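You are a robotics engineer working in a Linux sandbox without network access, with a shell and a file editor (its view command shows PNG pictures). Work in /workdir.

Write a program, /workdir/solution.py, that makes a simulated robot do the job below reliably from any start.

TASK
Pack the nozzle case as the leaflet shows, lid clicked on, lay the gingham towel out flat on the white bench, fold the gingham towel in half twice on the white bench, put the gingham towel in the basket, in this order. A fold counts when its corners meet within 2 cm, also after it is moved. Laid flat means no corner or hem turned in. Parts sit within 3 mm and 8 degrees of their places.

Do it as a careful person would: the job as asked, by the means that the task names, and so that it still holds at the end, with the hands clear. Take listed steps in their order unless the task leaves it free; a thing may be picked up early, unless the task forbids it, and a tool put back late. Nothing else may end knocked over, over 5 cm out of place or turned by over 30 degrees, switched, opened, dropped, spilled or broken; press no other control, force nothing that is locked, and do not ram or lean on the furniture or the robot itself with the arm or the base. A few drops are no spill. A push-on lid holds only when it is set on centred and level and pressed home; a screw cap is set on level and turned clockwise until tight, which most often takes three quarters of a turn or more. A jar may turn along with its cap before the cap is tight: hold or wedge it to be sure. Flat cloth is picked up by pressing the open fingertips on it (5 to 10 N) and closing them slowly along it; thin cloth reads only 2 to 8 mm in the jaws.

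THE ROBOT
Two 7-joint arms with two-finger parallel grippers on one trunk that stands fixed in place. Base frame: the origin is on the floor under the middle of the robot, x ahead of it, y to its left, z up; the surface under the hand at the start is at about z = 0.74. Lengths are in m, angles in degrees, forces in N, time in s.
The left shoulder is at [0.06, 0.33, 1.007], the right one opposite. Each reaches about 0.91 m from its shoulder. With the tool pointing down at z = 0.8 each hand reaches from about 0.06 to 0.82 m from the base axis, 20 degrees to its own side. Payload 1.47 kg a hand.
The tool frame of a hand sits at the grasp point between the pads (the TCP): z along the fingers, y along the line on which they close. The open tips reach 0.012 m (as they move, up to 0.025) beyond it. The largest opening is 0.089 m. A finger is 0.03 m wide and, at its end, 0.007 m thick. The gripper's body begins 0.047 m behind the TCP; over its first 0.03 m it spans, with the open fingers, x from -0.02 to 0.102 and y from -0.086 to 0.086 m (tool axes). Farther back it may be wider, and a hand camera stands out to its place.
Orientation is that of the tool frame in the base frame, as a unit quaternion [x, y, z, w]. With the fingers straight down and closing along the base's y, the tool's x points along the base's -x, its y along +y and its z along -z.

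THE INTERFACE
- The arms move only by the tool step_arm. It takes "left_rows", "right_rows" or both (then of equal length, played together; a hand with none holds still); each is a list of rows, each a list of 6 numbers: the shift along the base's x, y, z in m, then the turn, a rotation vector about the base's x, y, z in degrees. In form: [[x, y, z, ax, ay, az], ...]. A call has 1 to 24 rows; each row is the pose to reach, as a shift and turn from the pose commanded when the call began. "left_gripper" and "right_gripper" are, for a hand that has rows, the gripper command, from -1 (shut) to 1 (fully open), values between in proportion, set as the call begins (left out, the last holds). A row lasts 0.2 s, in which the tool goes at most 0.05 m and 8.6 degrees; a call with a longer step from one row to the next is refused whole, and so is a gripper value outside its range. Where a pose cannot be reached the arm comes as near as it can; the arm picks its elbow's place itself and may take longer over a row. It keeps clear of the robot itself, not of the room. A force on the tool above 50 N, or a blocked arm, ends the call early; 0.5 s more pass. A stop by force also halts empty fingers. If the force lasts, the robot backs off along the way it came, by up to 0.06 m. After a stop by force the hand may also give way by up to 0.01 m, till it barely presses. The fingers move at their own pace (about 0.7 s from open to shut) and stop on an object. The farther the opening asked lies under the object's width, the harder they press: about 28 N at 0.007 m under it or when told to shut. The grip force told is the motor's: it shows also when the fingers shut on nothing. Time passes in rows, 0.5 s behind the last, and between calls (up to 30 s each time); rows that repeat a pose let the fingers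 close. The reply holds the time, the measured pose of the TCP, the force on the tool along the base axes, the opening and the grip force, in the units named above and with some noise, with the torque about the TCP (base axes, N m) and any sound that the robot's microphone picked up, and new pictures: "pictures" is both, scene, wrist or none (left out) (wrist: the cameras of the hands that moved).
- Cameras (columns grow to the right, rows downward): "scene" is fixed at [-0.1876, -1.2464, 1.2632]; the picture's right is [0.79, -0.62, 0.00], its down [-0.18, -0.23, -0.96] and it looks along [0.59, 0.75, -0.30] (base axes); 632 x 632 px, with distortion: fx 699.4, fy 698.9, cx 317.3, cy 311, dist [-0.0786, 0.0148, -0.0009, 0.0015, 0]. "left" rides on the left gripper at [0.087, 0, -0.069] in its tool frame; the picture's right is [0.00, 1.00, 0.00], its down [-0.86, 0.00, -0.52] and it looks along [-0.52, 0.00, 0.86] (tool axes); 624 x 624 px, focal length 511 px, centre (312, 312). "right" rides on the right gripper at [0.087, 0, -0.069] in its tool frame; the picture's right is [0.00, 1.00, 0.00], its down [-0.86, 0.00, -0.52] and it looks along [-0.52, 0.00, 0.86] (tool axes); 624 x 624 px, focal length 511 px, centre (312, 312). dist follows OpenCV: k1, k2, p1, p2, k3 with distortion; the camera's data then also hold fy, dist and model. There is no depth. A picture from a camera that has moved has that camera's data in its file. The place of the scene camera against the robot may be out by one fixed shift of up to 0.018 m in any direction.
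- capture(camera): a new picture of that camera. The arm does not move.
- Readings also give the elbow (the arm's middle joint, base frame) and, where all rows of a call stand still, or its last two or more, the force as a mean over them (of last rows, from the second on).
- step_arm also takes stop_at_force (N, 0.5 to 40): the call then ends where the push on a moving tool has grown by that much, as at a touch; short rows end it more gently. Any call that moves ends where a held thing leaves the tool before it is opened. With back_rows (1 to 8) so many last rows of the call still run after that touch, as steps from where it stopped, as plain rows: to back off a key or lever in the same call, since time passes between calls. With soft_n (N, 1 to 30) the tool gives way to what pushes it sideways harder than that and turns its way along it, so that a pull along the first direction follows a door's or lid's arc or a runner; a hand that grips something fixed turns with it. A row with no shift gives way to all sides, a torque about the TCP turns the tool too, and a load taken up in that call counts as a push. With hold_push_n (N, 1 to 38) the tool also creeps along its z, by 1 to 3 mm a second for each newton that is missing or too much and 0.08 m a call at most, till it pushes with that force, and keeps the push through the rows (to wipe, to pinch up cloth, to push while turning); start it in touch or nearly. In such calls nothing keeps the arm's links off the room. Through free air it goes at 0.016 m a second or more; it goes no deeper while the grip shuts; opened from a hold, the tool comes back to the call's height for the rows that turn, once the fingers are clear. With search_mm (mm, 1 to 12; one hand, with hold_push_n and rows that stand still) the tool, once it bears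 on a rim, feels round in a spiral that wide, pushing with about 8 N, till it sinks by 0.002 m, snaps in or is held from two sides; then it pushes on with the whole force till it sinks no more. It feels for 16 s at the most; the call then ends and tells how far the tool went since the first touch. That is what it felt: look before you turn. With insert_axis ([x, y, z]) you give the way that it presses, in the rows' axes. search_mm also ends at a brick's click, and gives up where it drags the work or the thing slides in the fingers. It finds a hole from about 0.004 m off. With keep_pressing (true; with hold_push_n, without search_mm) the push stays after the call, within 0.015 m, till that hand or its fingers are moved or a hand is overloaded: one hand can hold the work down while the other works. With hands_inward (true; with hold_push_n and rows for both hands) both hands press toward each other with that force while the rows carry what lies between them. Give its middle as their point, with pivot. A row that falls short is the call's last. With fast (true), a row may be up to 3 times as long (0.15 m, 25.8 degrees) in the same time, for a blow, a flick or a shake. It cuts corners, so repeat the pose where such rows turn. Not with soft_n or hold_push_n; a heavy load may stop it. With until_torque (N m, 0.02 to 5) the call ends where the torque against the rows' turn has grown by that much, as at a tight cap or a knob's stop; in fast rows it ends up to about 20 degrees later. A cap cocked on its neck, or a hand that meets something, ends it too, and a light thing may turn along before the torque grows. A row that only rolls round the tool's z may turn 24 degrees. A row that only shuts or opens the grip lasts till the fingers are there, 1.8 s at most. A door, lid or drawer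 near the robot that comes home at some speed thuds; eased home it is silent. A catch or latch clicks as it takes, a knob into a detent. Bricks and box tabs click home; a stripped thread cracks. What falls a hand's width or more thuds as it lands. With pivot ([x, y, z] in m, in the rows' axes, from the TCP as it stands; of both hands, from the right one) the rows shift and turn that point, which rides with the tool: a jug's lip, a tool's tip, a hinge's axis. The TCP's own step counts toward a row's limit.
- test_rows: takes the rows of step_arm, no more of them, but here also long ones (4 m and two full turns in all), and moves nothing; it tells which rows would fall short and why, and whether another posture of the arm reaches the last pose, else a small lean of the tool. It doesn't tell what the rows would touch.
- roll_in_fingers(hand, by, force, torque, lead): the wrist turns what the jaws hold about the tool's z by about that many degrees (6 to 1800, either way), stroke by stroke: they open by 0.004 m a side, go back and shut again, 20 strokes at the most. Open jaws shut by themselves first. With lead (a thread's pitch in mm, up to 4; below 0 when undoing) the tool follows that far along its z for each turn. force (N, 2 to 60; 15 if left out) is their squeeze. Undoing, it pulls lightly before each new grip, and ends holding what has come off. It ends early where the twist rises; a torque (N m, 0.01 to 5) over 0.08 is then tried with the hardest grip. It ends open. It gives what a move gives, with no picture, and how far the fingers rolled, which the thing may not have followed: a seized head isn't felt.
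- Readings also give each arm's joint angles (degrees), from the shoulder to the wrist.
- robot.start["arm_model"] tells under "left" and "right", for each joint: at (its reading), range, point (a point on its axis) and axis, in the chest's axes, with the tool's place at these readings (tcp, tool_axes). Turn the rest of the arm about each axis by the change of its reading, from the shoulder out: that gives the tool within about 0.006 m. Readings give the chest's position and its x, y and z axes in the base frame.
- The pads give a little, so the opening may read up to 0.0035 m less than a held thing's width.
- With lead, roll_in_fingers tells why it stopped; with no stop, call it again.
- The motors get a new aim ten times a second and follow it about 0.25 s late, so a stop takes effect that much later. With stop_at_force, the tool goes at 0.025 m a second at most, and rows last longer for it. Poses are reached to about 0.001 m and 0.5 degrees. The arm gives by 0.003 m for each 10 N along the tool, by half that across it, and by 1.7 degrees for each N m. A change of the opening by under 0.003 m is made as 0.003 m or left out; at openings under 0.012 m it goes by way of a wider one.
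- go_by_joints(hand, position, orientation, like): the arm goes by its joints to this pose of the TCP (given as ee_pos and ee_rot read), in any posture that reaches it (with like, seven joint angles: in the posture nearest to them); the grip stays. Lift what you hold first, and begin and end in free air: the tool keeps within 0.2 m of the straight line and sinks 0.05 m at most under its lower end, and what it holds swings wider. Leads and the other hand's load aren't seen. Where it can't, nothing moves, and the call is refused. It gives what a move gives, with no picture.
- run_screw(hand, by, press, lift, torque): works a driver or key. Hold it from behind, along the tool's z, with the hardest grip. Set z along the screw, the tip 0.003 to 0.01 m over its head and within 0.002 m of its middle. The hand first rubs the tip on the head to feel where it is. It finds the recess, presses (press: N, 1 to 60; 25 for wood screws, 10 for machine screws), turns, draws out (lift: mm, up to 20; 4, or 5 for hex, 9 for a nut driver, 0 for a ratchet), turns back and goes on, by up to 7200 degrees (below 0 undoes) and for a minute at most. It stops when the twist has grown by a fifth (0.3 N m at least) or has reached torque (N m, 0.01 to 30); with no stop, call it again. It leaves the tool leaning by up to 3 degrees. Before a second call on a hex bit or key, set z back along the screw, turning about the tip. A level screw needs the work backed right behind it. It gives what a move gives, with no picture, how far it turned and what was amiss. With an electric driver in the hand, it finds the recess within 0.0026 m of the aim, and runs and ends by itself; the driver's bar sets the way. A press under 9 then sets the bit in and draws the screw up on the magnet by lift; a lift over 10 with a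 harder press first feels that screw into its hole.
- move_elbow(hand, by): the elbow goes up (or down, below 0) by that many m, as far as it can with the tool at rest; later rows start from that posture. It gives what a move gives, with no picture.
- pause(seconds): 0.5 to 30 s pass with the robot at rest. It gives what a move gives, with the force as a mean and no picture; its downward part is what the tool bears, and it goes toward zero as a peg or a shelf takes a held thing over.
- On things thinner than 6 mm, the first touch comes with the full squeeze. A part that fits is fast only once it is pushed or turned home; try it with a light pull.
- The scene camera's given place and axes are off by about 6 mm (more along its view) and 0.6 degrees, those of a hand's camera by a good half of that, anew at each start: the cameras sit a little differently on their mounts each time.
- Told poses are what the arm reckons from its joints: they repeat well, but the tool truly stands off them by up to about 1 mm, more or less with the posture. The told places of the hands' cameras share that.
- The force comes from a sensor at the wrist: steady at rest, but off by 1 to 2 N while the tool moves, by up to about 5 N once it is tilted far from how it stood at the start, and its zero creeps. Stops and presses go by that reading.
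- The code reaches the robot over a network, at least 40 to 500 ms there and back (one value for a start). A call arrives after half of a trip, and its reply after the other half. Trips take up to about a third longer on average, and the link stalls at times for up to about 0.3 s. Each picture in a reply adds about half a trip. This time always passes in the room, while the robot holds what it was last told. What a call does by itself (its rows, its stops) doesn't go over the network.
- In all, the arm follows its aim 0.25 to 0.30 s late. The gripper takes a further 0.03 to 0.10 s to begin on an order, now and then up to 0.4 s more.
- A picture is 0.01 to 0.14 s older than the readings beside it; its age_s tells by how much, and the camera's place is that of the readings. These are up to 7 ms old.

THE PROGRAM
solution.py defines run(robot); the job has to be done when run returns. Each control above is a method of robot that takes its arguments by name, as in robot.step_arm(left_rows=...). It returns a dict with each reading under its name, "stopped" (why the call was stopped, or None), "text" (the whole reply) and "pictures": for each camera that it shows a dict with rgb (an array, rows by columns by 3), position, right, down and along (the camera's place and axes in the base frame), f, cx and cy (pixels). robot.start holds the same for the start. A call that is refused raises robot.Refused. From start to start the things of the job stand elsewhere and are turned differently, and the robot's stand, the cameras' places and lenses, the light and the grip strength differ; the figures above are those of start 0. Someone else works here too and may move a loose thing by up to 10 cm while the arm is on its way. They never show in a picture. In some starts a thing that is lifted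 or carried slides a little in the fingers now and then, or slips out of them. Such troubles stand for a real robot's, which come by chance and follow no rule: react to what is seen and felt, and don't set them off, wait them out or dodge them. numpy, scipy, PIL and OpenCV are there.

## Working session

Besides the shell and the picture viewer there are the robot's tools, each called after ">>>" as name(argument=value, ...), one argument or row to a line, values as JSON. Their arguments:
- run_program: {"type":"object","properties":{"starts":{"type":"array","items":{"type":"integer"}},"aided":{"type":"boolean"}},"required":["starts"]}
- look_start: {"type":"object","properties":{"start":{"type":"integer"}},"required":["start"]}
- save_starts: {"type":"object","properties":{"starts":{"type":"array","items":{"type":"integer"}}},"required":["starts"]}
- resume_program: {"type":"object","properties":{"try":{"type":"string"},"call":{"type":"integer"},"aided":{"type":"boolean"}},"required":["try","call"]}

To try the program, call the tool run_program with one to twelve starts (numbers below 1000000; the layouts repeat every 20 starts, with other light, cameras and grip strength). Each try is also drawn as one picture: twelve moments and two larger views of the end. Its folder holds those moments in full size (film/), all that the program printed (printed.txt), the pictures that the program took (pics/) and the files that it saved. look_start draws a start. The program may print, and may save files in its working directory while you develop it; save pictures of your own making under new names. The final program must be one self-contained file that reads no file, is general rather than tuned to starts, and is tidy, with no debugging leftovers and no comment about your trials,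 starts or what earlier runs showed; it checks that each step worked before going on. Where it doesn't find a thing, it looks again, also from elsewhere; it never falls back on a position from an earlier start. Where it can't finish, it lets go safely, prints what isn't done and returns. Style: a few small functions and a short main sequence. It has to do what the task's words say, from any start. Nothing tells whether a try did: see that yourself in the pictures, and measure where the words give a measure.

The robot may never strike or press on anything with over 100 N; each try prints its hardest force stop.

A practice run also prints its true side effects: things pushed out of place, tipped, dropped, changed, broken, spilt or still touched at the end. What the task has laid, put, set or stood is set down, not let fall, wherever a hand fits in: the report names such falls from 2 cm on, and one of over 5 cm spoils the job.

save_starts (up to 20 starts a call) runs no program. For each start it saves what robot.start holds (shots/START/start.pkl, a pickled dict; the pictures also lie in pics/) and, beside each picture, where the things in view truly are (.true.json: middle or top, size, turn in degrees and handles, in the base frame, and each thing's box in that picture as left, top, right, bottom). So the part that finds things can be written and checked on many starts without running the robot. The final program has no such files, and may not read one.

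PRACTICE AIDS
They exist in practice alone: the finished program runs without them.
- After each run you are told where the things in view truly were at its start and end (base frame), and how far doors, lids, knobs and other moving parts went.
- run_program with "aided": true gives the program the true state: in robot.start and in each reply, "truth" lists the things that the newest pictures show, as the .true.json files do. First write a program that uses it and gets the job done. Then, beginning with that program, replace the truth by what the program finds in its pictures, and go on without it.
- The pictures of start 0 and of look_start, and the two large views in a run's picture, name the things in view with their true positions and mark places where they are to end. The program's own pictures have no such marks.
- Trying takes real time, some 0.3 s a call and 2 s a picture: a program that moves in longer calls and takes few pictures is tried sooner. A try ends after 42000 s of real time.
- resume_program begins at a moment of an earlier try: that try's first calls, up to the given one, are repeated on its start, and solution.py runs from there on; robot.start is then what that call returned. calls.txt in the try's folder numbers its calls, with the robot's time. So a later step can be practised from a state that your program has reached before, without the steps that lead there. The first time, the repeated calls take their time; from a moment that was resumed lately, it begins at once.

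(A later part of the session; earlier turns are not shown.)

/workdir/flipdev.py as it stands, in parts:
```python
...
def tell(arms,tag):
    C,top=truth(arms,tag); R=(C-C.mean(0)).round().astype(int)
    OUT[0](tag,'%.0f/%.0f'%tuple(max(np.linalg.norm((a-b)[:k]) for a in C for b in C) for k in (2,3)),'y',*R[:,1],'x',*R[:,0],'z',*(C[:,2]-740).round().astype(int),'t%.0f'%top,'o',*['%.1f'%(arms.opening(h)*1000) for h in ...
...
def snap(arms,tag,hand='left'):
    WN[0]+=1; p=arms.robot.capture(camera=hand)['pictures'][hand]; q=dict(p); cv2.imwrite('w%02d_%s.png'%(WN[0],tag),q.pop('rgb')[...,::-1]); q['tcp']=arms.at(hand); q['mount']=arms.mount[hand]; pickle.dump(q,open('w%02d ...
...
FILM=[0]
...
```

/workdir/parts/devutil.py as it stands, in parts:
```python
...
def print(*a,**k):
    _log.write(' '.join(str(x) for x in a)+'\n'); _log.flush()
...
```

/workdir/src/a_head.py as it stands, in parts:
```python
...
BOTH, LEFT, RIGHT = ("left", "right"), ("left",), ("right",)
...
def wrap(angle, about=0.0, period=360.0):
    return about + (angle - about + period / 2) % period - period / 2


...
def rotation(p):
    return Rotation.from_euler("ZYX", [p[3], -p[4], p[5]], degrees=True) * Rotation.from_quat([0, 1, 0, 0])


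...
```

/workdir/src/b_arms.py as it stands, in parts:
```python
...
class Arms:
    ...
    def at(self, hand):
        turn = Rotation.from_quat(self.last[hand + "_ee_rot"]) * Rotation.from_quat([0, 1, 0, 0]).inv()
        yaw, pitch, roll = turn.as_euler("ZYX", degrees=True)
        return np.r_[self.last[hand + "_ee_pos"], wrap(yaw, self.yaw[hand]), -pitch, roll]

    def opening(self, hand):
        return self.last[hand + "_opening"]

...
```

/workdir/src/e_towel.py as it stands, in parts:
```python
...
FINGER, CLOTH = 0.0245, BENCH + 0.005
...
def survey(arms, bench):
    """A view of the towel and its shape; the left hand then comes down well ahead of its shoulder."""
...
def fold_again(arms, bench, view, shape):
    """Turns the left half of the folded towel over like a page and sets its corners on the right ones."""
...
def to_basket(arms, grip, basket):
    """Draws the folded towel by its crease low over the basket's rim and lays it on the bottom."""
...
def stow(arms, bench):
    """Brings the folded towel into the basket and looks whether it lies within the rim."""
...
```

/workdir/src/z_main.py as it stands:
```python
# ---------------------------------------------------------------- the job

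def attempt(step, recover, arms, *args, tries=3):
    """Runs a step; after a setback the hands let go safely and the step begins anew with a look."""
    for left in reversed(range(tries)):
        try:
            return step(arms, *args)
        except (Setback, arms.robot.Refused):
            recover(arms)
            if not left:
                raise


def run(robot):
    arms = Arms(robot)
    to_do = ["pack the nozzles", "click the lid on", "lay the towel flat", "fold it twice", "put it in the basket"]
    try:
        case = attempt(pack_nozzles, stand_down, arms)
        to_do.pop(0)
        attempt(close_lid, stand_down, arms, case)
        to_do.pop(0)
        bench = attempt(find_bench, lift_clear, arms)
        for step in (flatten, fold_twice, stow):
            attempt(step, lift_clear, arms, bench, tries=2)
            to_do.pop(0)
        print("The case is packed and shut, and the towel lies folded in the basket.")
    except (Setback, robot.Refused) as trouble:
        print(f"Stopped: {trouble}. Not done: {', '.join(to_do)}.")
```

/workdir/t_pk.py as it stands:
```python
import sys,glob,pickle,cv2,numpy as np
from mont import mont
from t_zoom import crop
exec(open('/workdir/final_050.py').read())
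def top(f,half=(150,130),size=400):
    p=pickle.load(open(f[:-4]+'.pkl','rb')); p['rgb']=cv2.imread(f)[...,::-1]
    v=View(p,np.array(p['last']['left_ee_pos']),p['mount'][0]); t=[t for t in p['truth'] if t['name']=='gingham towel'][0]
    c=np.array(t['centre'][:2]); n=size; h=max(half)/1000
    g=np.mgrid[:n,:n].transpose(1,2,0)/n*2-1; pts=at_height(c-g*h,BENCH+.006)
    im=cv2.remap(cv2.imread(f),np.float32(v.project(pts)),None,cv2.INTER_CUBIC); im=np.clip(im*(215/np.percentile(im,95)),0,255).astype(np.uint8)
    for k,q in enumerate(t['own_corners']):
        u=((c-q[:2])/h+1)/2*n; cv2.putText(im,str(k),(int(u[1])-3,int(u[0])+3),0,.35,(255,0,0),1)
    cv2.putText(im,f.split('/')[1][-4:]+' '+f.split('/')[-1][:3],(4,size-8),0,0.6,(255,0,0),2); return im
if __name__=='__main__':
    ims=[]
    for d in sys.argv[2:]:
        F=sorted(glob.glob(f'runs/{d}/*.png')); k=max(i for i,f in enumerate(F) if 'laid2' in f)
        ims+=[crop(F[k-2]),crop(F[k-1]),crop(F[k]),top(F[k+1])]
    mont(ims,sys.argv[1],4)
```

```bash
cd /workdir; ls runs/128_start3012/pics | tail -30 | tr '\n' ' '; echo; tail -75 runs/128_start3012/calls.txt | cut -c1-150; ls runs/128_start3012/film; cat t_call2.py; cat t_tv.py
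```

```text
366_right.json 366_right.png 377_left.json 377_left.png 385_left.json 385_left.png 395_left.json 395_left.png 395_right.json 395_right.png 397_left.json 397_left.png 397_right.json 397_right.png 403_left.json 403_left.png 410_left.json 410_left.png 414_left.json 414_left.png 425_right.json 425_right.png 442_left.json 442_left.png 453_left.json 453_left.png 464_right.json 464_right.png 491_left.json 491_left.png 
364 590.7 s move_elbow
365 591.6 s step_arm
366 593.4 s step_arm
367 595.3 s step_arm
368 597.0 s step_arm
369 598.6 s step_arm
370 600.3 s step_arm
371 602.0 s step_arm
372 603.7 s step_arm
373 605.4 s step_arm
374 606.4 s step_arm
375 608.5 s step_arm
376 610.1 s step_arm
377 611.2 s step_arm
378 613.9 s step_arm
379 615.1 s step_arm
380 616.2 s step_arm
381 617.5 s step_arm
382 619.1 s step_arm
383 620.8 s step_arm
384 621.7 s step_arm
385 622.7 s step_arm
386 624.0 s step_arm
387 625.8 s step_arm
388 626.7 s step_arm
389 627.9 s step_arm
390 629.8 s step_arm
391 630.6 s step_arm
392 631.5 s step_arm
393 633.4 s step_arm
394 635.0 s step_arm
395 636.7 s step_arm
396 638.3 s step_arm
397 640.0 s step_arm
398 641.7 s step_arm
399 642.8 s step_arm
400 644.1 s move_elbow
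401 645.6 s go_by_joints
402 646.7 s step_arm
403 648.7 s step_arm
404 649.8 s step_arm
405 651.4 s step_arm
406 653.3 s step_arm
407 655.0 s step_arm
408 656.6 s step_arm
409 658.3 s step_arm
410 660.0 s step_arm
411 661.0 s step_arm
412 663.1 s step_arm
413 664.8 s step_arm
414 666.5 s step_arm
415 669.3 s step_arm
416 670.6 s step_arm
417 671.6 s step_arm
418 672.9 s step_arm
419 674.6 s step_arm
420 677.0 s step_arm
421 679.4 s step_arm
422 681.0 s step_arm
423 682.4 s step_arm
424 684.9 s step_arm
425 686.2 s step_arm
426 691.9 s step_arm
427 693.5 s step_arm
428 695.1 s step_arm
429 696.2 s step_arm
430 701.5 s step_arm
431 703.8 s step_arm
432 708.2 s step_arm
433 710.2 s step_arm
434 711.6 s step_arm
435 712.9 s step_arm
436 714.7 s step_arm
437 716.0 s step_arm
438 716.8 s step_arm
00_0s.png
01_35s.png
02_59s.png
03_92s.png
04_128s.png
05_182s.png
06_228s.png
07_317s.png
08_444s.png
09_580s.png
10_643s.png
11_717s.png
import sys,glob,re
# t_call2.py RUN_start [n]: call number at each STATE line
d=glob.glob(f'runs/{sys.argv[1]}*')[0]; C=[l.split() for l in open(d+'/calls.txt')]; t=0; out=[]
for l in open(d+'/log.txt'):
    w=l.split()
    if w and re.fullmatch(r'\d+\.\d',w[0]): t=float(w[0])
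    if l.startswith(('STATE','TELL')): out.append(w[1]+'@'+min(C,key=lambda c:abs(float(c[1])-t))[0])
    if 'free_bench' in l: b=l.split('=')[1].strip(' ()\n').split()
print(*out[:int(sys.argv[2]) if len(sys.argv)>2 else 99],'bench=(%s)'%','.join(x[:-1] for x in b))
import sys,glob,cv2,numpy as np
from t_pk import top
# t_tv.py size half cols RUN:idx,idx ... (idx into the overview pictures)
size,half,c=map(int,sys.argv[1:4]); ims=[]
for a in sys.argv[4:]:
    d,I=a.split(':'); F=sorted(glob.glob(f'runs/{d}*/[0-9]*_left_overview.png'))
    for i in I.split(','): ims.append(top(F[int(i)],(half,half),size))
ims+=[ims[0]*0]*(-len(ims)%c)
cv2.imwrite('v/a.png',np.vstack([np.hstack(ims[i:i+c]) for i in range(0,len(ims),c)]))
```

```bash
cd /workdir && cat > t_last.py <<'E'
import sys,glob,cv2,numpy as np
# t_last.py size cols RUN_start:n[:skip] ... last n pictures of a plain run
size,c=map(int,sys.argv[1:3]); ims=[]
for a in sys.argv[3:]:
    w=a.split(':'); F=sorted(glob.glob(f'runs/{w[0]}*/pics/*.png')); k=int(w[2]) if len(w)>2 else 0
    for f in F[len(F)-int(w[1])-k:len(F)-k]:
        im=cv2.resize(cv2.imread(f),(size,size),interpolation=cv2.INTER_AREA); cv2.putText(im,f.split('/')[-1][:-4],(3,14),0,.5,(255,0,0),1); ims.append(im)
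ims+=[ims[0]*0]*(-len(ims)%c)
cv2.imwrite('v/a.png',np.vstack([np.hstack(ims[i:i+c]) for i in range(0,len(ims),c)]))
E
python3 t_last.py 330 4 128_start3012:12; cp v/a.png v/b.png; python3 t_last.py 330 4 128_start3000:8
```

```text
(no output)
```

View /workdir/v/b.png

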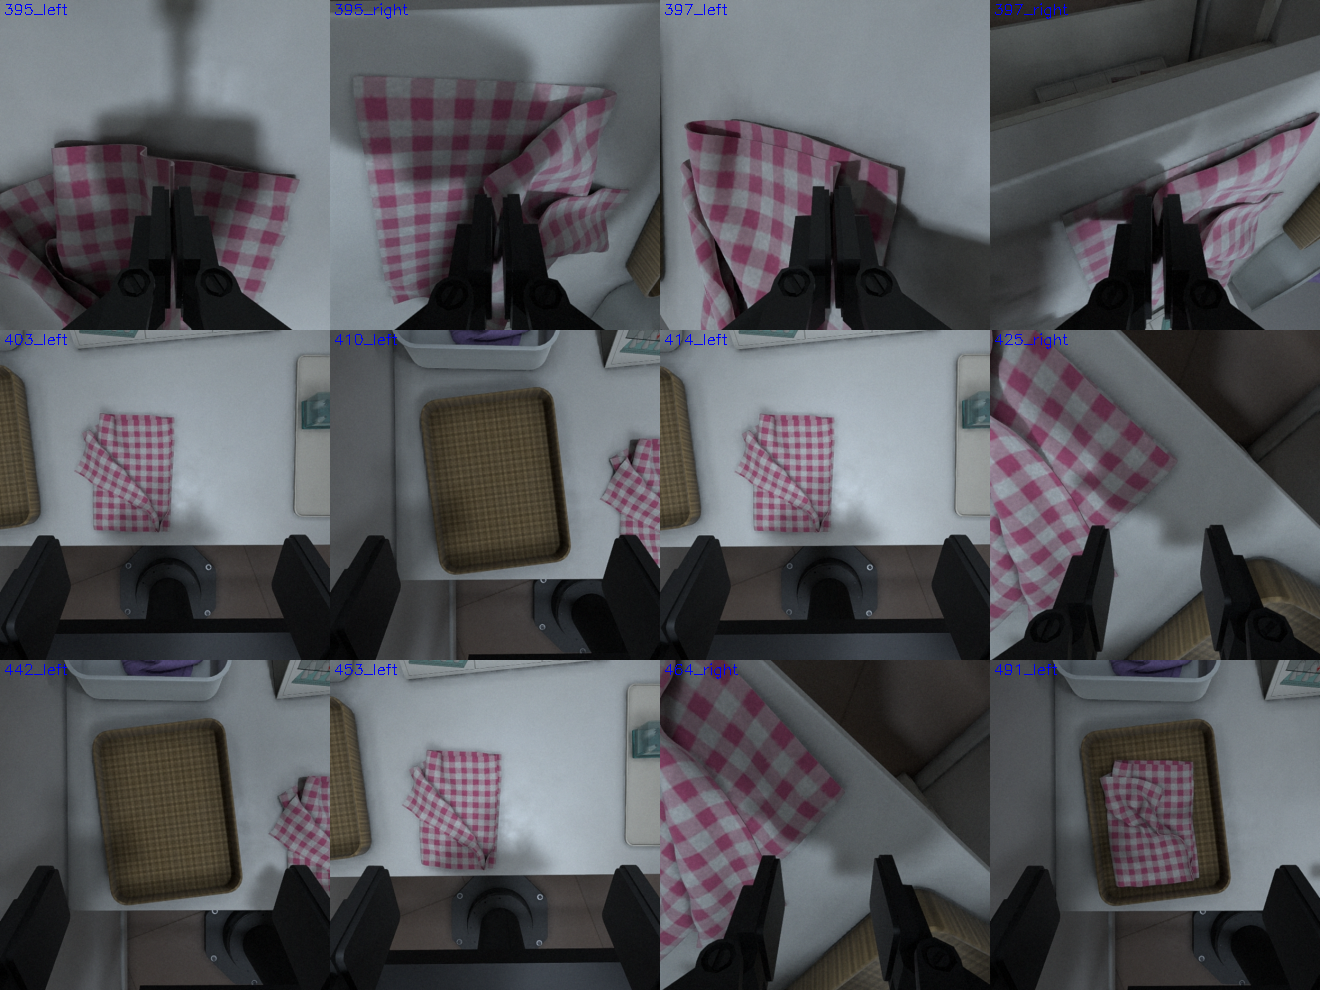

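View /workdir/v/a.png

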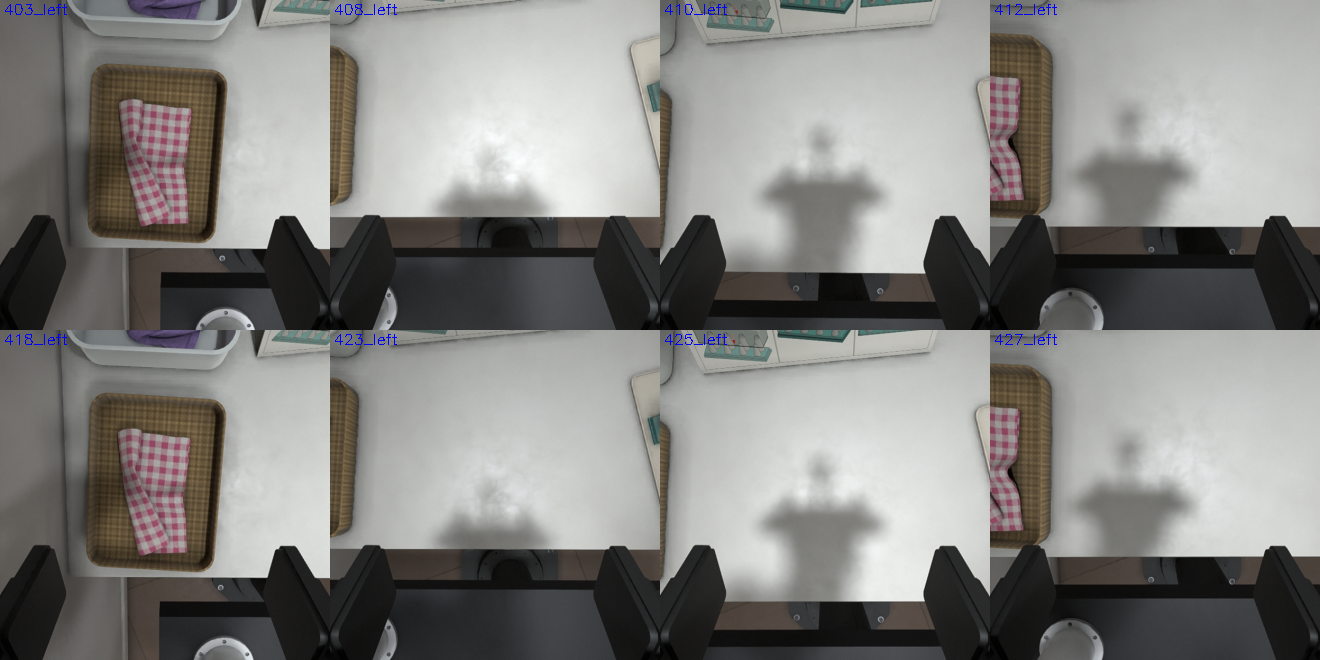

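```bash
cd /workdir && python3 t_last.py 440 3 128_start3012:3:12; cat m_f3.py q3.py f3var.py | head -120; tail -52 runs/128_start3000/calls.txt | tr '\n' ';' | sed 's/ s step_arm//g'; ls runs/128_start3000/pics | grep png | tail -14 | tr '\n' ' '
```

```text
import json
exec(open('/workdir/flipdev.py').read())
exec(open('/workdir/f3var.py').read())
def run(robot):
    Q=json.load(open('/workdir/queue.json')); v=Q.pop(0); json.dump(Q,open('/workdir/queue.json','w')); print(v)
    arms=Arms(robot); arms.yaw={'left':180,'right':180}
    if os.path.exists(f'/workdir/shots/{START}/start.pkl'):
        class R: start=pickle.load(open(f'/workdir/shots/{START}/start.pkl','rb'))
        arms.mount={h:(m[0],1) for h,m in Arms(R).mount.items()}
    bench=Bench(*v.get('bench',(.3,.05,.255)))
    arms.elbow_limit=bench.middle+bench.half+BASKET[0]-.06
    try: experiment(arms,bench,v)
    except (Setback,KeyError) as e: print('SETBACK',e)
import json,sys
Q=json.load(open('/workdir/queue.json'))
json.dump(Q+[eval('dict('+a+')') for a in sys.argv[1:]],open('/workdir/queue.json','w'))
def sh(arms,tag):
    C,_=truth(arms,tag); L,R=arms.at('left')[:3]*1000,arms.at('right')[:3]*1000; w=(L-R)[:2]/np.linalg.norm((L-R)[:2]); n=np.array([w[1],-w[0]])
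    a=(C[:,:2]-(L+R)[:2]/2)@w; b=(C[:,:2]-(L+R)[:2]/2)@n; top=[0,3] if b[[0,3]].mean()>b[[1,2]].mean() else [1,2]; top=TOP[0]; bot=[i for i in range(4) if i not in top]
    print(tag,'s %.1f (%.0f %.0f)'%(a[top].mean()-a[bot].mean(),a[top].mean(),a[bot].mean()),'n',*b.round().astype(int),'z',*(C[:,2]-740).round().astype(int),'gap %.0f'%np.linalg.norm(L-R))
TOP=[None]
def fold1(arms,bench,view,shape,v):
    too_far = strain("right", pose(shape.corners[2:].mean(0) - 0.02 * AHEAD, CLOTH + FINGER)) > 0
    side, length = v.get('side',1 if too_far else -1), TOWEL[0] / 2 - 0.02; TOP[0]=[1,2] if side>0 else [0,3]
    yaws = {hand: 180 - 90 * (OUTER[hand] + side) for hand in BOTH[::side]}
    grip, turn = over_middle(arms, view, shape, yaws, v.get('ins',(0.024, 0.024)))
    pinch(arms, grip, (0.031, 0.018, 0), 8); sh(arms,'pinch')
    check_hold(arms, grip, (0.001, 0.001))
    room, top = bench.half - TOWEL[1] / 2 - 0.02, BENCH + length + 0.035
    end = np.clip([0.36, 0.04], [bench.front + 0.07, bench.middle - room], [bench.front + 0.1, bench.middle - 0.015])
    sw=v.get('sw',20)
    grip = carry(arms, grip, [(*middle_of(grip), top, sw * side - turn)], step=0.035,rest=3); sh(arms,'lift')
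    grip = carry(arms, grip, [(bench.front + 0.22, end[1], top, (90-sw) * side)], step=0.035,rest=3); sh(arms,'turned')
    grip=leaning(grip, 55, -end); way=-AHEAD; drag=.02; dy=v.get('dy',0)*ASIDE
    grip = carry(arms, grip, [(*end - (length + drag + .03) * way+dy, BENCH + length + 0.03, 0)], step=0.04, rest=3); sh(arms,'hang')
    grip=carry(arms, grip, [(*end - (length+drag-.02) * way, BENCH + length-.015, 0)], step=0.04); sh(arms,'foot')
    grip=carry(arms, grip, [(*end - back * way, BENCH + up, 0) for back, up in [(0.04,.033),(0,.015)]], step=0.04); sh(arms,'laid')
    release(arms,grip, 0.02); tell(arms,'once')
def flat_shear(arms,tag):
    C,top=truth(arms,tag); z=C[:,2]-740; C=C[:,:2]; a=(C[0]-C[1]+C[3]-C[2])/2; b=(C[3]-C[0]+C[2]-C[1])/2
    print(tag,'shear %.1f'%(-(a@b)/np.linalg.norm(b)),'sides',np.linalg.norm(np.roll(C,-1,0)-C,axis=1).round(),'z',z,'t%.0f'%top)
def square0(arms,bench,shape,v):
    flat_shear(arms,'before')
    grip={'left':inside(bench,shape,FAR,.025,.03)['left'],'right':inside(bench,shape,NEAR,.025,.03)['right']}
    reach(arms,grip,[.08],width=0)
    touch_down(arms,grip); arms.hold(BOTH,rows=3,hold_push_n=v.get('push',5))
    arms.move({h:arms.at(h)+np.r_[OUTER[h]*v['sq']*unit(v.get('dir',57)),0,0,0,0] for h in BOTH},step=.004,hold_push_n=v.get('push',5),rest=1)
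    print('F',arms.last['left_contact_force'],arms.last['right_contact_force']); flat_shear(arms,'pulled')
    arms.rise(BOTH,.08); flat_shear(arms,'after')
def tips(arms,hand):
    p=arms.at(hand); return np.r_[p[:3]+rotation(p).apply([0,0,FINGER]),p[3:]]
def experiment(arms,bench,v):
    P.update(v.get('P',{}))
    arms.yaw={h:float(wrap(arms.at(h)[3],180)) for h in BOTH}
    if 'tab' in v:
        def st(tag):
            shape=survey(arms,bench)[1]; print(tag,(shape.sides*1000).round(),(shape.blunt*1000).round(),'%.2f'%shape.area); return shape
        _st=stretch
        def stretch2(arms,grip):
            g=_st(arms,grip); snap(arms,'k','right'); print('gap',round(g['left'][1]-g['right'][1],3),arms.opening('right'),arms.opening('left')); return g
        globals()['stretch']=stretch2
        shape=st('before'); c=shape.corners[1]
        if v['tab']:
            off,go,push=v['tab']; g={'right':pose(c+off,CLOTH)}
            hover(arms,g,.04,lambda _,view:corner_shift(view,c,-135)); touch_down(arms,g,width=0); arms.hold(RIGHT,rows=3,hold_push_n=push); snap(arms,'k','right')
            for k in range(2):
                arms.move({'right':arms.at('right')+np.r_[go,0,0,0,0]/2},step=.008,hold_push_n=push); snap(arms,'k','right'); print(arms.last['right_contact_force'])
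            arms.rise(RIGHT,.08); shape=st('drawn')
        if 'tip' in v:
            _p=pinch
            def pinch2(arms,*a): snap(arms,'k','right'); _p(arms,*a); snap(arms,'k','right')
            globals()['pinch']=pinch2
            TIP['right']=v['tip']; spread(arms,bench,shape,NEAR,True); st('after')
        return
    if 'regrip' in v:
        arms.yaw['right']=405; t=tips(arms,'left'); edge=t[:3]-rotation(t).apply([0,0,.025]); raised=tips(arms,'right'); tell(arms,'U')
        for lean in v['regrip']:
            arms.hold(LEFT,width=.035); reach(arms,{'left':np.r_[edge,t[3],25,lean]},[-.025],step=.008,stop_at_force=4)
            for w in (.035,.02,0): arms.hold(LEFT,width=w)
            mark(arms,'crease')
            if arms.opening('left')<.007: break
        to_basket(arms,hand_over(arms,edge,raised,t[3]-180),np.array(v['basket'])); tell(arms,'basket'); return
    if 'xp' in v:
        shape=survey(arms,bench)[1]; near,far=shape.corners[[0,3]]; turn=heading(far-near); along,across,yaw,push,pin,W,RL=v['xp']
        grip={"right": pose(near + along * unit(turn) + across * unit(turn - 90), CLOTH, yaw + turn)}
        arms.move({"left": pose(far + 0.08 * ASIDE, 0.95), "right": pose(near - 0.12 * ASIDE, 0.92, yaw + turn)})
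        hover(arms, grip, W[0], lambda _, view: corner_shift(view, near, turn + 135, BENCH + 0.008))
        out=unit(turn+yaw+90)
        g=leaning(grip, RL[0], out); touch_down(arms,g); arms.hold(g,rows=3,hold_push_n=push); snap(arms,'k','right')
        for i,w in enumerate(W[1:]):
            t=tips(arms,'right'); t[:2]-=pin*(W[i]-w)/2*out; t=leaning({'right':t},RL[min(i+1,len(RL)-1)],out)['right']
            arms.play({'right':[by_tips('right',t)]*(1+(w==0))},hold_push_n=push,width=w)
            if len(W)<6 or i%2==len(W)%2: snap(arms,'k','right')
        o=arms.opening('right'); raise_side(arms,shape,grip,35,20); snap(arms,'k','right'); C,_=truth(arms,'raised'); C=C[np.argsort(-C[:,1])[:2]]; C=C[np.argsort(-C[:,2])]
        print('X %.1f -> %.1f'%(o*1000,arms.opening('right')*1000),'top-bottom',(C[0]-C[1]).round(),'bottom',(C[1,:2]-far*1000).round()); return
    if 'peel' in v:
        def st(tag):
            shape=survey(arms,bench)[1]; print(tag,(shape.sides*1000).round(),(shape.blunt*1000).round()); return shape
        _st=stretch
        def stretch2(arms,grip):
            snap(arms,'k','right'); o=arms.opening('right'); g=_st(arms,grip); print('gap',round(g['left'][1]-g['right'][1],3),o,arms.opening('right'),arms.opening('left')); snap(arms,'k','right'); return g
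        globals()['stretch']=stretch2
        _p=pinch
        def pinch2(arms,*a): _p(arms,*a); snap(arms,'k','right')
        globals()['pinch']=pinch2
        shape=st('before')
        for i in range(v['peel']): spread(arms,bench,shape,NEAR,False); shape=st('after')
        return
    if 'flap' in v:
        def st(tag):
            shape=survey(arms,bench)[1]; print(tag,(shape.sides*1000).round(),(shape.blunt*1000).round()); return shape
        shape=st('before')
        for op,*a in v['flap']:
            miss=TOWEL[0]-shape.sides[0]
            if op=='stroke':
                across,push,step=a; g=inside(bench,shape,NEAR,across,miss+.025); e=inside(bench,shape,NEAR,across,.012-miss)
                touch_down(arms,g,width=0); arms.hold(BOTH,rows=3,hold_push_n=push); snap(arms,'k','right')
                for k in range(3):
                    arms.move({h:arms.at(h)+np.r_[(e[h]-g[h])[:2]/3,0,0,0,0] for h in BOTH},step=step,hold_push_n=push); snap(arms,'k','right'); print(arms.last['right_contact_force'])
                arms.rise(BOTH,.08)
328 572.1;329 573.4;330 574.3;331 575.5;332 578.2;333 579.5;334 580.6;335 581.9;336 583.8;337 585.5;338 588.2;339 590.1;340 592.6;341 593.7;342 594.8;343 595.9;344 597.6;345 598.7;346 603.8;347 606.1;348 610.6;349 612.5;350 614.0;351 615.3;352 617.4;353 618.3;354 619.9 s move_elbow;355 623.2;356 624.9 s move_elbow;357 626.8 s go_by_joints;358 627.7;359 629.2;360 630.1;361 631.5;362 632.4;363 635.1;364 636.4;365 637.3;366 638.8;367 640.9;368 641.8;369 643.2 s move_elbow;370 646.5;371 647.9 s move_elbow;372 649.5;373 651.0;374 651.9;375 653.5;376 654.4;377 656.2;378 657.6;379 658.5;358_left.png 358_right.png 364_left.png 369_left.png 373_left.png 378_right.png 403_left.png 408_left.png 410_left.png 412_left.png 418_left.png 423_left.png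 425_left.png 427_left.png 
```

View /workdir/v/a.png

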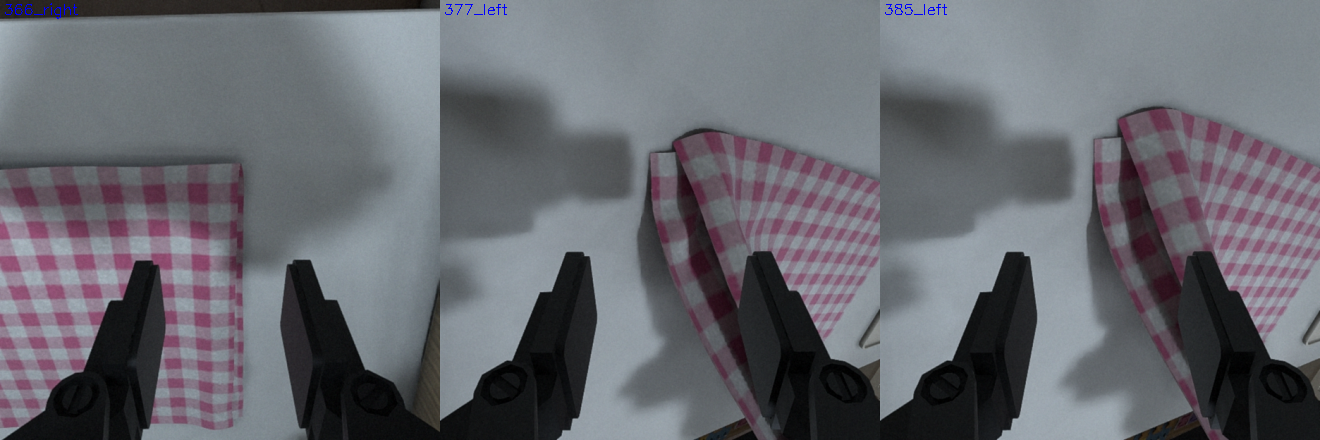

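```bash
cd /workdir && cat runs/128_start3012/pics/366_right.json | tr -d ' \n' | cut -c1-600; echo; ls runs/128_start3012/pics | grep png | tr '\n' ' ' | sed 's/.png//g' | cut -c500-; echo; sed -n 300,365p runs/128_start3012/calls.txt | tr '\n' ';' | sed 's/ s step_arm//g'; echo; tail -42 f3var.py; cat m_cl.py
```

```text
{"position":[0.3377,0.1431,0.9182],"right":[0.0168,0.9999,0.0016],"down":[0.8549,-0.0152,0.5186],"along":[0.5185,-0.0073,-0.8551],"f":510.8,"cx":312.0,"cy":312.0,"age_s":0.04}

ight 377_left 385_left 395_left 395_right 397_left 397_right 403_left 410_left 414_left 425_right 442_left 453_left 464_right 491_left 

300 474.3;301 480.2;302 482.6;303 487.4;304 490.1;305 493.0;306 494.1;307 496.6;308 500.2;309 501.1 s move_elbow;310 502.0;311 504.7;312 505.9;313 507.5;314 509.2;315 510.9;316 512.5;317 514.2;318 515.3;319 516.6;320 517.4;321 518.5;322 521.2;323 522.5;324 523.7;325 525.2;326 527.1;327 528.8;328 530.7;329 531.7;330 533.3;331 534.3;332 536.9;333 538.1;334 539.1;335 540.7;336 542.0;337 543.2;338 544.0;339 545.0;340 547.7;341 548.7;342 549.8;343 551.4;344 554.0;345 556.7;346 557.9;347 559.6;348 561.6;349 562.9;350 564.1;351 566.7;352 568.9;353 574.4;354 576.0;355 576.9;356 579.5;357 580.7;358 581.6;359 583.5;360 584.5;361 585.5;362 588.2;363 589.8;364 590.7 s move_elbow;365 591.6;
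                touch_down(arms,g,width=0); arms.hold(BOTH,rows=3,hold_push_n=push); snap(arms,'k','right')
                for k in range(3):
                    arms.move({h:arms.at(h)+np.r_[(e[h]-g[h])[:2]/3,0,0,0,0] for h in BOTH},step=step,hold_push_n=push); snap(arms,'k','right'); print(arms.last['right_contact_force'])
                arms.rise(BOTH,.08)
            if op=='part':
                side,across,push,shift=a; miss=min(TOWEL[0]-shape.sides[1-side],.06); g={'right':inside(bench,shape,side,across,miss+.002)['right']}; g['right'][3]-=90
                reach(arms,g,[.08],width=.014); touch_down(arms,g); arms.hold(g,rows=3,hold_push_n=push); snap(arms,'k','right')
                for i,w in enumerate((.029,.044,.059,.074,WIDE)):
                    arms.play({'right':[arms.at('right')-[0,shift,0,0,0,0]]*3},hold_push_n=push,width=w)
                    if i in (2,4): snap(arms,'k','right')
                arms.rise(RIGHT,.08)
            if op=='pinch':
                across,along,pitch,W=a; g={'right':inside(bench,shape,NEAR,across,along)['right']}; g['right'][4]=pitch
                reach(arms,g,[.08],width=W[0]); pinch(arms,g,W[1:],4); print(arms.opening('right')); snap(arms,'k','right')
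                p=g['right']; arms.move({'right':[by_tips('right',p+[0,-y*miss,z*miss,0,0,0]) for y,z in ((.2,.55),(.8,.9),(1.4,.7))]},step=.01); snap(arms,'k','right')
                p=p+[0,-1.8*miss,.005,0,0,0]; reach(arms,{'right':p},[0],step=.01); snap(arms,'k','right'); release(arms,{'right':p}); snap(arms,'k','right')
            shape=st(op)
        return
    if 'smooth' in v:
        _os=open_side
        def os2(arms,bench,shape,side): print('open',side,(shape.sides*1000).round(),(shape.corners[:,1]*1000).round()); _os(arms,bench,shape,side)
        globals()['open_side']=os2
        shape=smooth(arms,bench,v['smooth']); print((shape.sides*1000).round(),(shape.blunt*1000).round(),(shape.corners[:,1]*1000).round())
        if v.get('again'):
            spread(arms,bench,shape,NEAR,False); shape=smooth(arms,bench,[NEAR,FAR]); print((shape.sides*1000).round(),(shape.blunt*1000).round(),shape.area)
        return
    if 'probe' in v:
        arms.yaw['right']=360
        for dx,dy,lx,px in v['probe']:
            G={h:tips(arms,h) for h in BOTH}; G={h:np.r_[p[:2]+[dx,dy],BENCH+.017,p[3:]] for h,p in G.items()}; G['right'][4:]=px,lx; G['right'][1]-=.018
            call={}
            for h in BOTH:
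                p,here=by_tips(h,G[h]),arms.at(h); call[h+'_rows']=[np.r_[p[:3]-here[:3],(rotation(p)*rotation(here).inv()).as_rotvec(degrees=True)].tolist()]
            print(dx,dy,lx,px,G['right'][:2],arms.robot.test_rows(**call)['text'][:330])
        return
    if v.get('sq'): knead_corner(arms,square(arms,bench,survey(arms,bench)[1]), 3, 0.024, (0.044, 0.034, 0.024, 0.044), BENCH + 0.012); flat_shear(arms,'flat')
    if v.get('only')==1: return fold1(arms,bench,*survey(arms,bench),v)
    if v.get('only')==2:
        try: fold_again(arms,bench,*survey(arms,bench))
        except Setback as e: print('SETBACK',e,arms.at('left'),arms.at('right'),[l for l in arms.last['text'].split('\n') if 'joint' in l or 'short' in l or 'reach' in l]); return
    else: fold_twice(arms,bench)
    if v.get('stow',1): stow(arms,bench); tell(arms,'basket')
exec(open('/workdir/m_log.py').read())
V={}
class Timeout(BaseException): pass
_play2=Arms.play
def play2(self,*a,**k):
    if self.last['time_s']>LIMIT: raise Timeout()
    return _play2(self,*a,**k)
Arms.play=play2
_run=run
LIMIT=560
def pack_nozzles(arms): return None
def close_lid(arms,case): arms.move({'right':pose((0.45,-0.33),0.9,150)})
def run(robot):
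    try: _run(robot)
    except Timeout: log('TIMEOUT'); print('timeout')
```

```bash
cd /workdir && sed 's/f3var.py/gvar.py/' m_f3.py > m_g.py && cat > gvar.py <<'E'
def tips(arms,hand):
    p=arms.at(hand); return np.r_[p[:3]+rotation(p).apply([0,0,FINGER]),p[3:]]
def ops(arms): return ' '.join('%.1f'%(arms.opening(h)*1000) for h in BOTH)
def experiment(arms,bench,v):
    arms.yaw={h:float(wrap(arms.at(h)[3],180 if h=='left' else 270)) for h in BOTH}
    print('open',ops(arms),arms.at('left'),arms.at('right'))
    if 'exec' in v: return exec(open('/workdir/'+v['exec']).read(),globals(),dict(arms=arms,bench=bench,v=v))
    if 'basket' in v:
        FILM[0]=1; snap(arms,'c'); tell(arms,'handed'); t=tips(arms,'left'); to_basket(arms,{'left':np.r_[t[:4],0,0]},np.array(v['basket'])); snap(arms,'c'); tell(arms,'basket'); return
    _tc=take_corners
    def tc(arms,*a):
        r=_tc(arms,*a); print('scoop',ops(arms)); snap(arms,'scoop'); return r
    globals()['take_corners']=tc
    fold_again(arms,bench,*survey(arms,bench))
    if v.get('stow',0): stow(arms,bench); tell(arms,'basket')
E
python3 build.py m_g.py; echo '[]' > queue.json; python3 q3.py "bench=(.356,-.005,.25)" "bench=(.256,.05,.27),basket=(.435,.471,-3)"
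```

```text
1313 lines
```

>>> resume_program(
  try="128_start3012",
  call=317,
  aided=true,
)

```text
start 3012: the program ran to its end; ended at 592 s after 57 calls; force stops 0; side effects: none; picture: runs/129_start3012/film.png
truly, at the start (base frame, m): nozzle case middle [0.605, -0.347, 0.76], turned -91.0 degrees; large piping nozzle middle [0.521, -0.281, 0.764], turned -91.0 degrees; large piping nozzle middle [0.455, -0.323, 0.764], turned -91.0 degrees; large piping nozzle middle [0.52, -0.367, 0.764], turned -91.0 degrees; large piping nozzle middle [0.454, -0.409, 0.764], turned -91.0 degrees; small piping nozzle middle [0.456, -0.28, 0.759], turned -91.0 degrees; small piping nozzle middle [0.52, -0.324, 0.759], turned -91.0 degrees; small piping nozzle middle [0.455, -0.366, 0.759], turned -91.0 degrees; small piping nozzle middle [0.519, -0.41, 0.759], turned -91.0 degrees; nozzle case lid middle [0.69, -0.348, 0.769], turned -91.0 degrees; gingham towel middle [0.554, -0.027, 0.762], its own corners [[0.541, -0.003, 0.741], [0.623, -0.15, 0.745], [0.474, -0.132, 0.741], [0.517, 0.143, 0.761]], 21% lying open; white bench top [0.696, -0.005, 0.74], turned -90.0 degrees; draining tray middle [0.565, -0.346, 0.744], turned -91.0 degrees
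truly, at the end (base frame, m): nozzle case middle [0.614, -0.343, 0.76], turned -89.0 degrees; large piping nozzle middle [0.625, -0.323, 0.776], turned -92.0 degrees; large piping nozzle middle [0.624, -0.287, 0.776], turned -86.0 degrees; large piping nozzle middle [0.625, -0.36, 0.776], turned -89.0 degrees; large piping nozzle middle [0.626, -0.397, 0.776], turned -91.0 degrees; small piping nozzle middle [0.599, -0.288, 0.771], turned -90.0 degrees; small piping nozzle middle [0.6, -0.324, 0.771], turned -91.0 degrees; small piping nozzle middle [0.599, -0.361, 0.771], turned -90.0 degrees; small piping nozzle middle [0.6, -0.398, 0.771], turned -91.0 degrees; nozzle case lid middle [0.614, -0.343, 0.776], turned -89.0 degrees; gingham towel middle [0.524, 0.061, 0.744], its own corners [[0.63, -0.029, 0.75], [0.62, -0.01, 0.765], [0.629, -0.019, 0.741], [0.627, -0.027, 0.748]], 26% lying open; white bench top [0.696, -0.005, 0.74], turned -90.0 degrees; nozzle leaflet middle [0.863, -0.004, 0.873], turned -85.0 degrees; basket middle [0.534, 0.402, 0.762], turned -83.0 degrees; draining tray middle [0.569, -0.346, 0.744], turned -91.0 degrees; purple t-shirt middle [0.871, 0.435, 0.776], its own corners (two of the hem, then the upper outer ends) [[0.876, 0.355, 0.745], [0.869, 0.428, 0.745], [0.972, 0.481, 0.745], [0.794, 0.382, 0.745]], the middle of its top edge [0.898, 0.518, 0.749], 20% lying open
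{'bench': [0.356, -0.005, 0.25]}
open 89.0 89.0 [  0.6547   0.2296   0.9491 179.8847   0.2288   0.344 ] [  0.4205   0.0172   0.9204 352.0903  -0.138    0.3349]
once 321/321 y 153 161 -153 -160 x 6 -1 -2 -3 z 6 1 1 7 t12 o 89.0 89.0
scoop 3.8 6.1
shut -1,6,10 -28,-2,1 o 3.8 6.1
seen (-10,-4|) (3,-5|8,-3) (-1,8|) (-3,-3|-0,-2)
pull s0.31 -0.47@20/-7 0.48@14/-10
laid 21/27 y -8 11 2 -6 x 4 -6 2 0 z 10 25 1 8 t25 o 17.9 17.9
```

>>> resume_program(
  try="128_start3000",
  call=346,
  aided=true,
)

```text
start 3000: the program ran to its end; ended at 626 s after 30 calls; force stops 0; side effects: none; picture: runs/130_start3000/film.png
truly, at the start (base frame, m): nozzle case middle [0.501, -0.333, 0.76], turned -76.0 degrees; large piping nozzle middle [0.403, -0.291, 0.764], turned -76.0 degrees; large piping nozzle middle [0.35, -0.348, 0.764], turned -76.0 degrees; large piping nozzle middle [0.424, -0.374, 0.764], turned -76.0 degrees; large piping nozzle middle [0.371, -0.431, 0.764], turned -76.0 degrees; small piping nozzle middle [0.34, -0.306, 0.759], turned -76.0 degrees; small piping nozzle middle [0.413, -0.332, 0.759], turned -76.0 degrees; small piping nozzle middle [0.361, -0.39, 0.759], turned -76.0 degrees; small piping nozzle middle [0.434, -0.416, 0.759], turned -76.0 degrees; nozzle case lid middle [0.584, -0.312, 0.769], turned -76.0 degrees; gingham towel middle [0.454, 0.023, 0.762], its own corners [[0.441, 0.047, 0.741], [0.523, -0.1, 0.745], [0.374, -0.082, 0.741], [0.417, 0.193, 0.761]], 21% lying open; white bench top [0.596, 0.045, 0.74], turned -90.0 degrees; basket top [0.435, 0.471, 0.745], turned -93.0 degrees; draining tray middle [0.462, -0.342, 0.744], turned -76.0 degrees
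truly, at the end (base frame, m): nozzle case middle [0.509, -0.331, 0.76], turned -76.0 degrees; large piping nozzle middle [0.506, -0.273, 0.776], turned -75.0 degrees; large piping nozzle middle [0.515, -0.309, 0.776], turned -69.0 degrees; large piping nozzle middle [0.524, -0.345, 0.776], turned -71.0 degrees; large piping nozzle middle [0.534, -0.381, 0.776], turned -76.0 degrees; small piping nozzle middle [0.49, -0.316, 0.771], turned -76.0 degrees; small piping nozzle middle [0.499, -0.352, 0.771], turned -76.0 degrees; small piping nozzle middle [0.482, -0.28, 0.771], turned -76.0 degrees; small piping nozzle middle [0.508, -0.388, 0.771], turned -76.0 degrees; nozzle case lid middle [0.509, -0.331, 0.776], turned -76.0 degrees; gingham towel middle [0.416, 0.49, 0.75], its own corners [[0.522, 0.408, 0.749], [0.526, 0.414, 0.751], [0.524, 0.424, 0.748], [0.522, 0.415, 0.748]], 25% lying open; white bench top [0.596, 0.045, 0.74], turned -90.0 degrees; basket top [0.435, 0.471, 0.745], turned -93.0 degrees; basket middle [0.435, 0.471, 0.762], turned -93.0 degrees; purple t-shirt middle [0.773, 0.471, 0.776], its own corners (two of the hem, then the upper outer ends) [[0.776, 0.392, 0.745], [0.77, 0.464, 0.745], [0.874, 0.515, 0.745], [0.695, 0.419, 0.745]], the middle of its top edge [0.801, 0.554, 0.749], 21% lying open; washing tub middle [0.783, 0.467, 0.782], turned -2.0 degrees
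{'bench': [0.256, 0.05, 0.27], 'basket': [0.435, 0.471, -3]}
open 3.7 27.9 [  0.4798   0.1829   0.792  174.9839  -2.2821  24.883 ] [  0.3855  -0.0039   0.8793 270.0003  -0.4052   0.081 ]
handed 7/8 y -4 0 4 0 x -2 4 -2 -1 z 5 6 2 4 t81 o 3.7 27.9
end o 4.4
basket 16/16 y -7 -1 9 0 x -2 2 0 -2 z 9 11 8 8 t34 o 27.9 27.9
```

```bash
cd /workdir; cat > t_w.py <<'E'
import sys,glob,cv2,numpy as np
# t_w.py size cols RUN[:filter] ... wrist snaps
size,c=map(int,sys.argv[1:3]); ims=[]
for a in sys.argv[3:]:
    w=a.split(':')
    for f in sorted(glob.glob(f'runs/{w[0]}*/w*.png')):
        if len(w)>1 and not any(k in f.split('/')[-1] for k in w[1].split(',')): continue
        im=cv2.resize(cv2.imread(f),(size,size),interpolation=cv2.INTER_AREA); cv2.putText(im,f.split('/')[-1][:-4],(3,14),0,.5,(255,0,0),1); ims.append(im)
ims+=[ims[0]*0]*(-len(ims)%c)
cv2.imwrite('v/a.png',np.vstack([np.hstack(ims[i:i+c]) for i in range(0,len(ims),c)]))
E
python3 t_w.py 300 4 130; cp v/a.png v/b.png; python3 t_w.py 330 4 129
```

```text
(no output)
```

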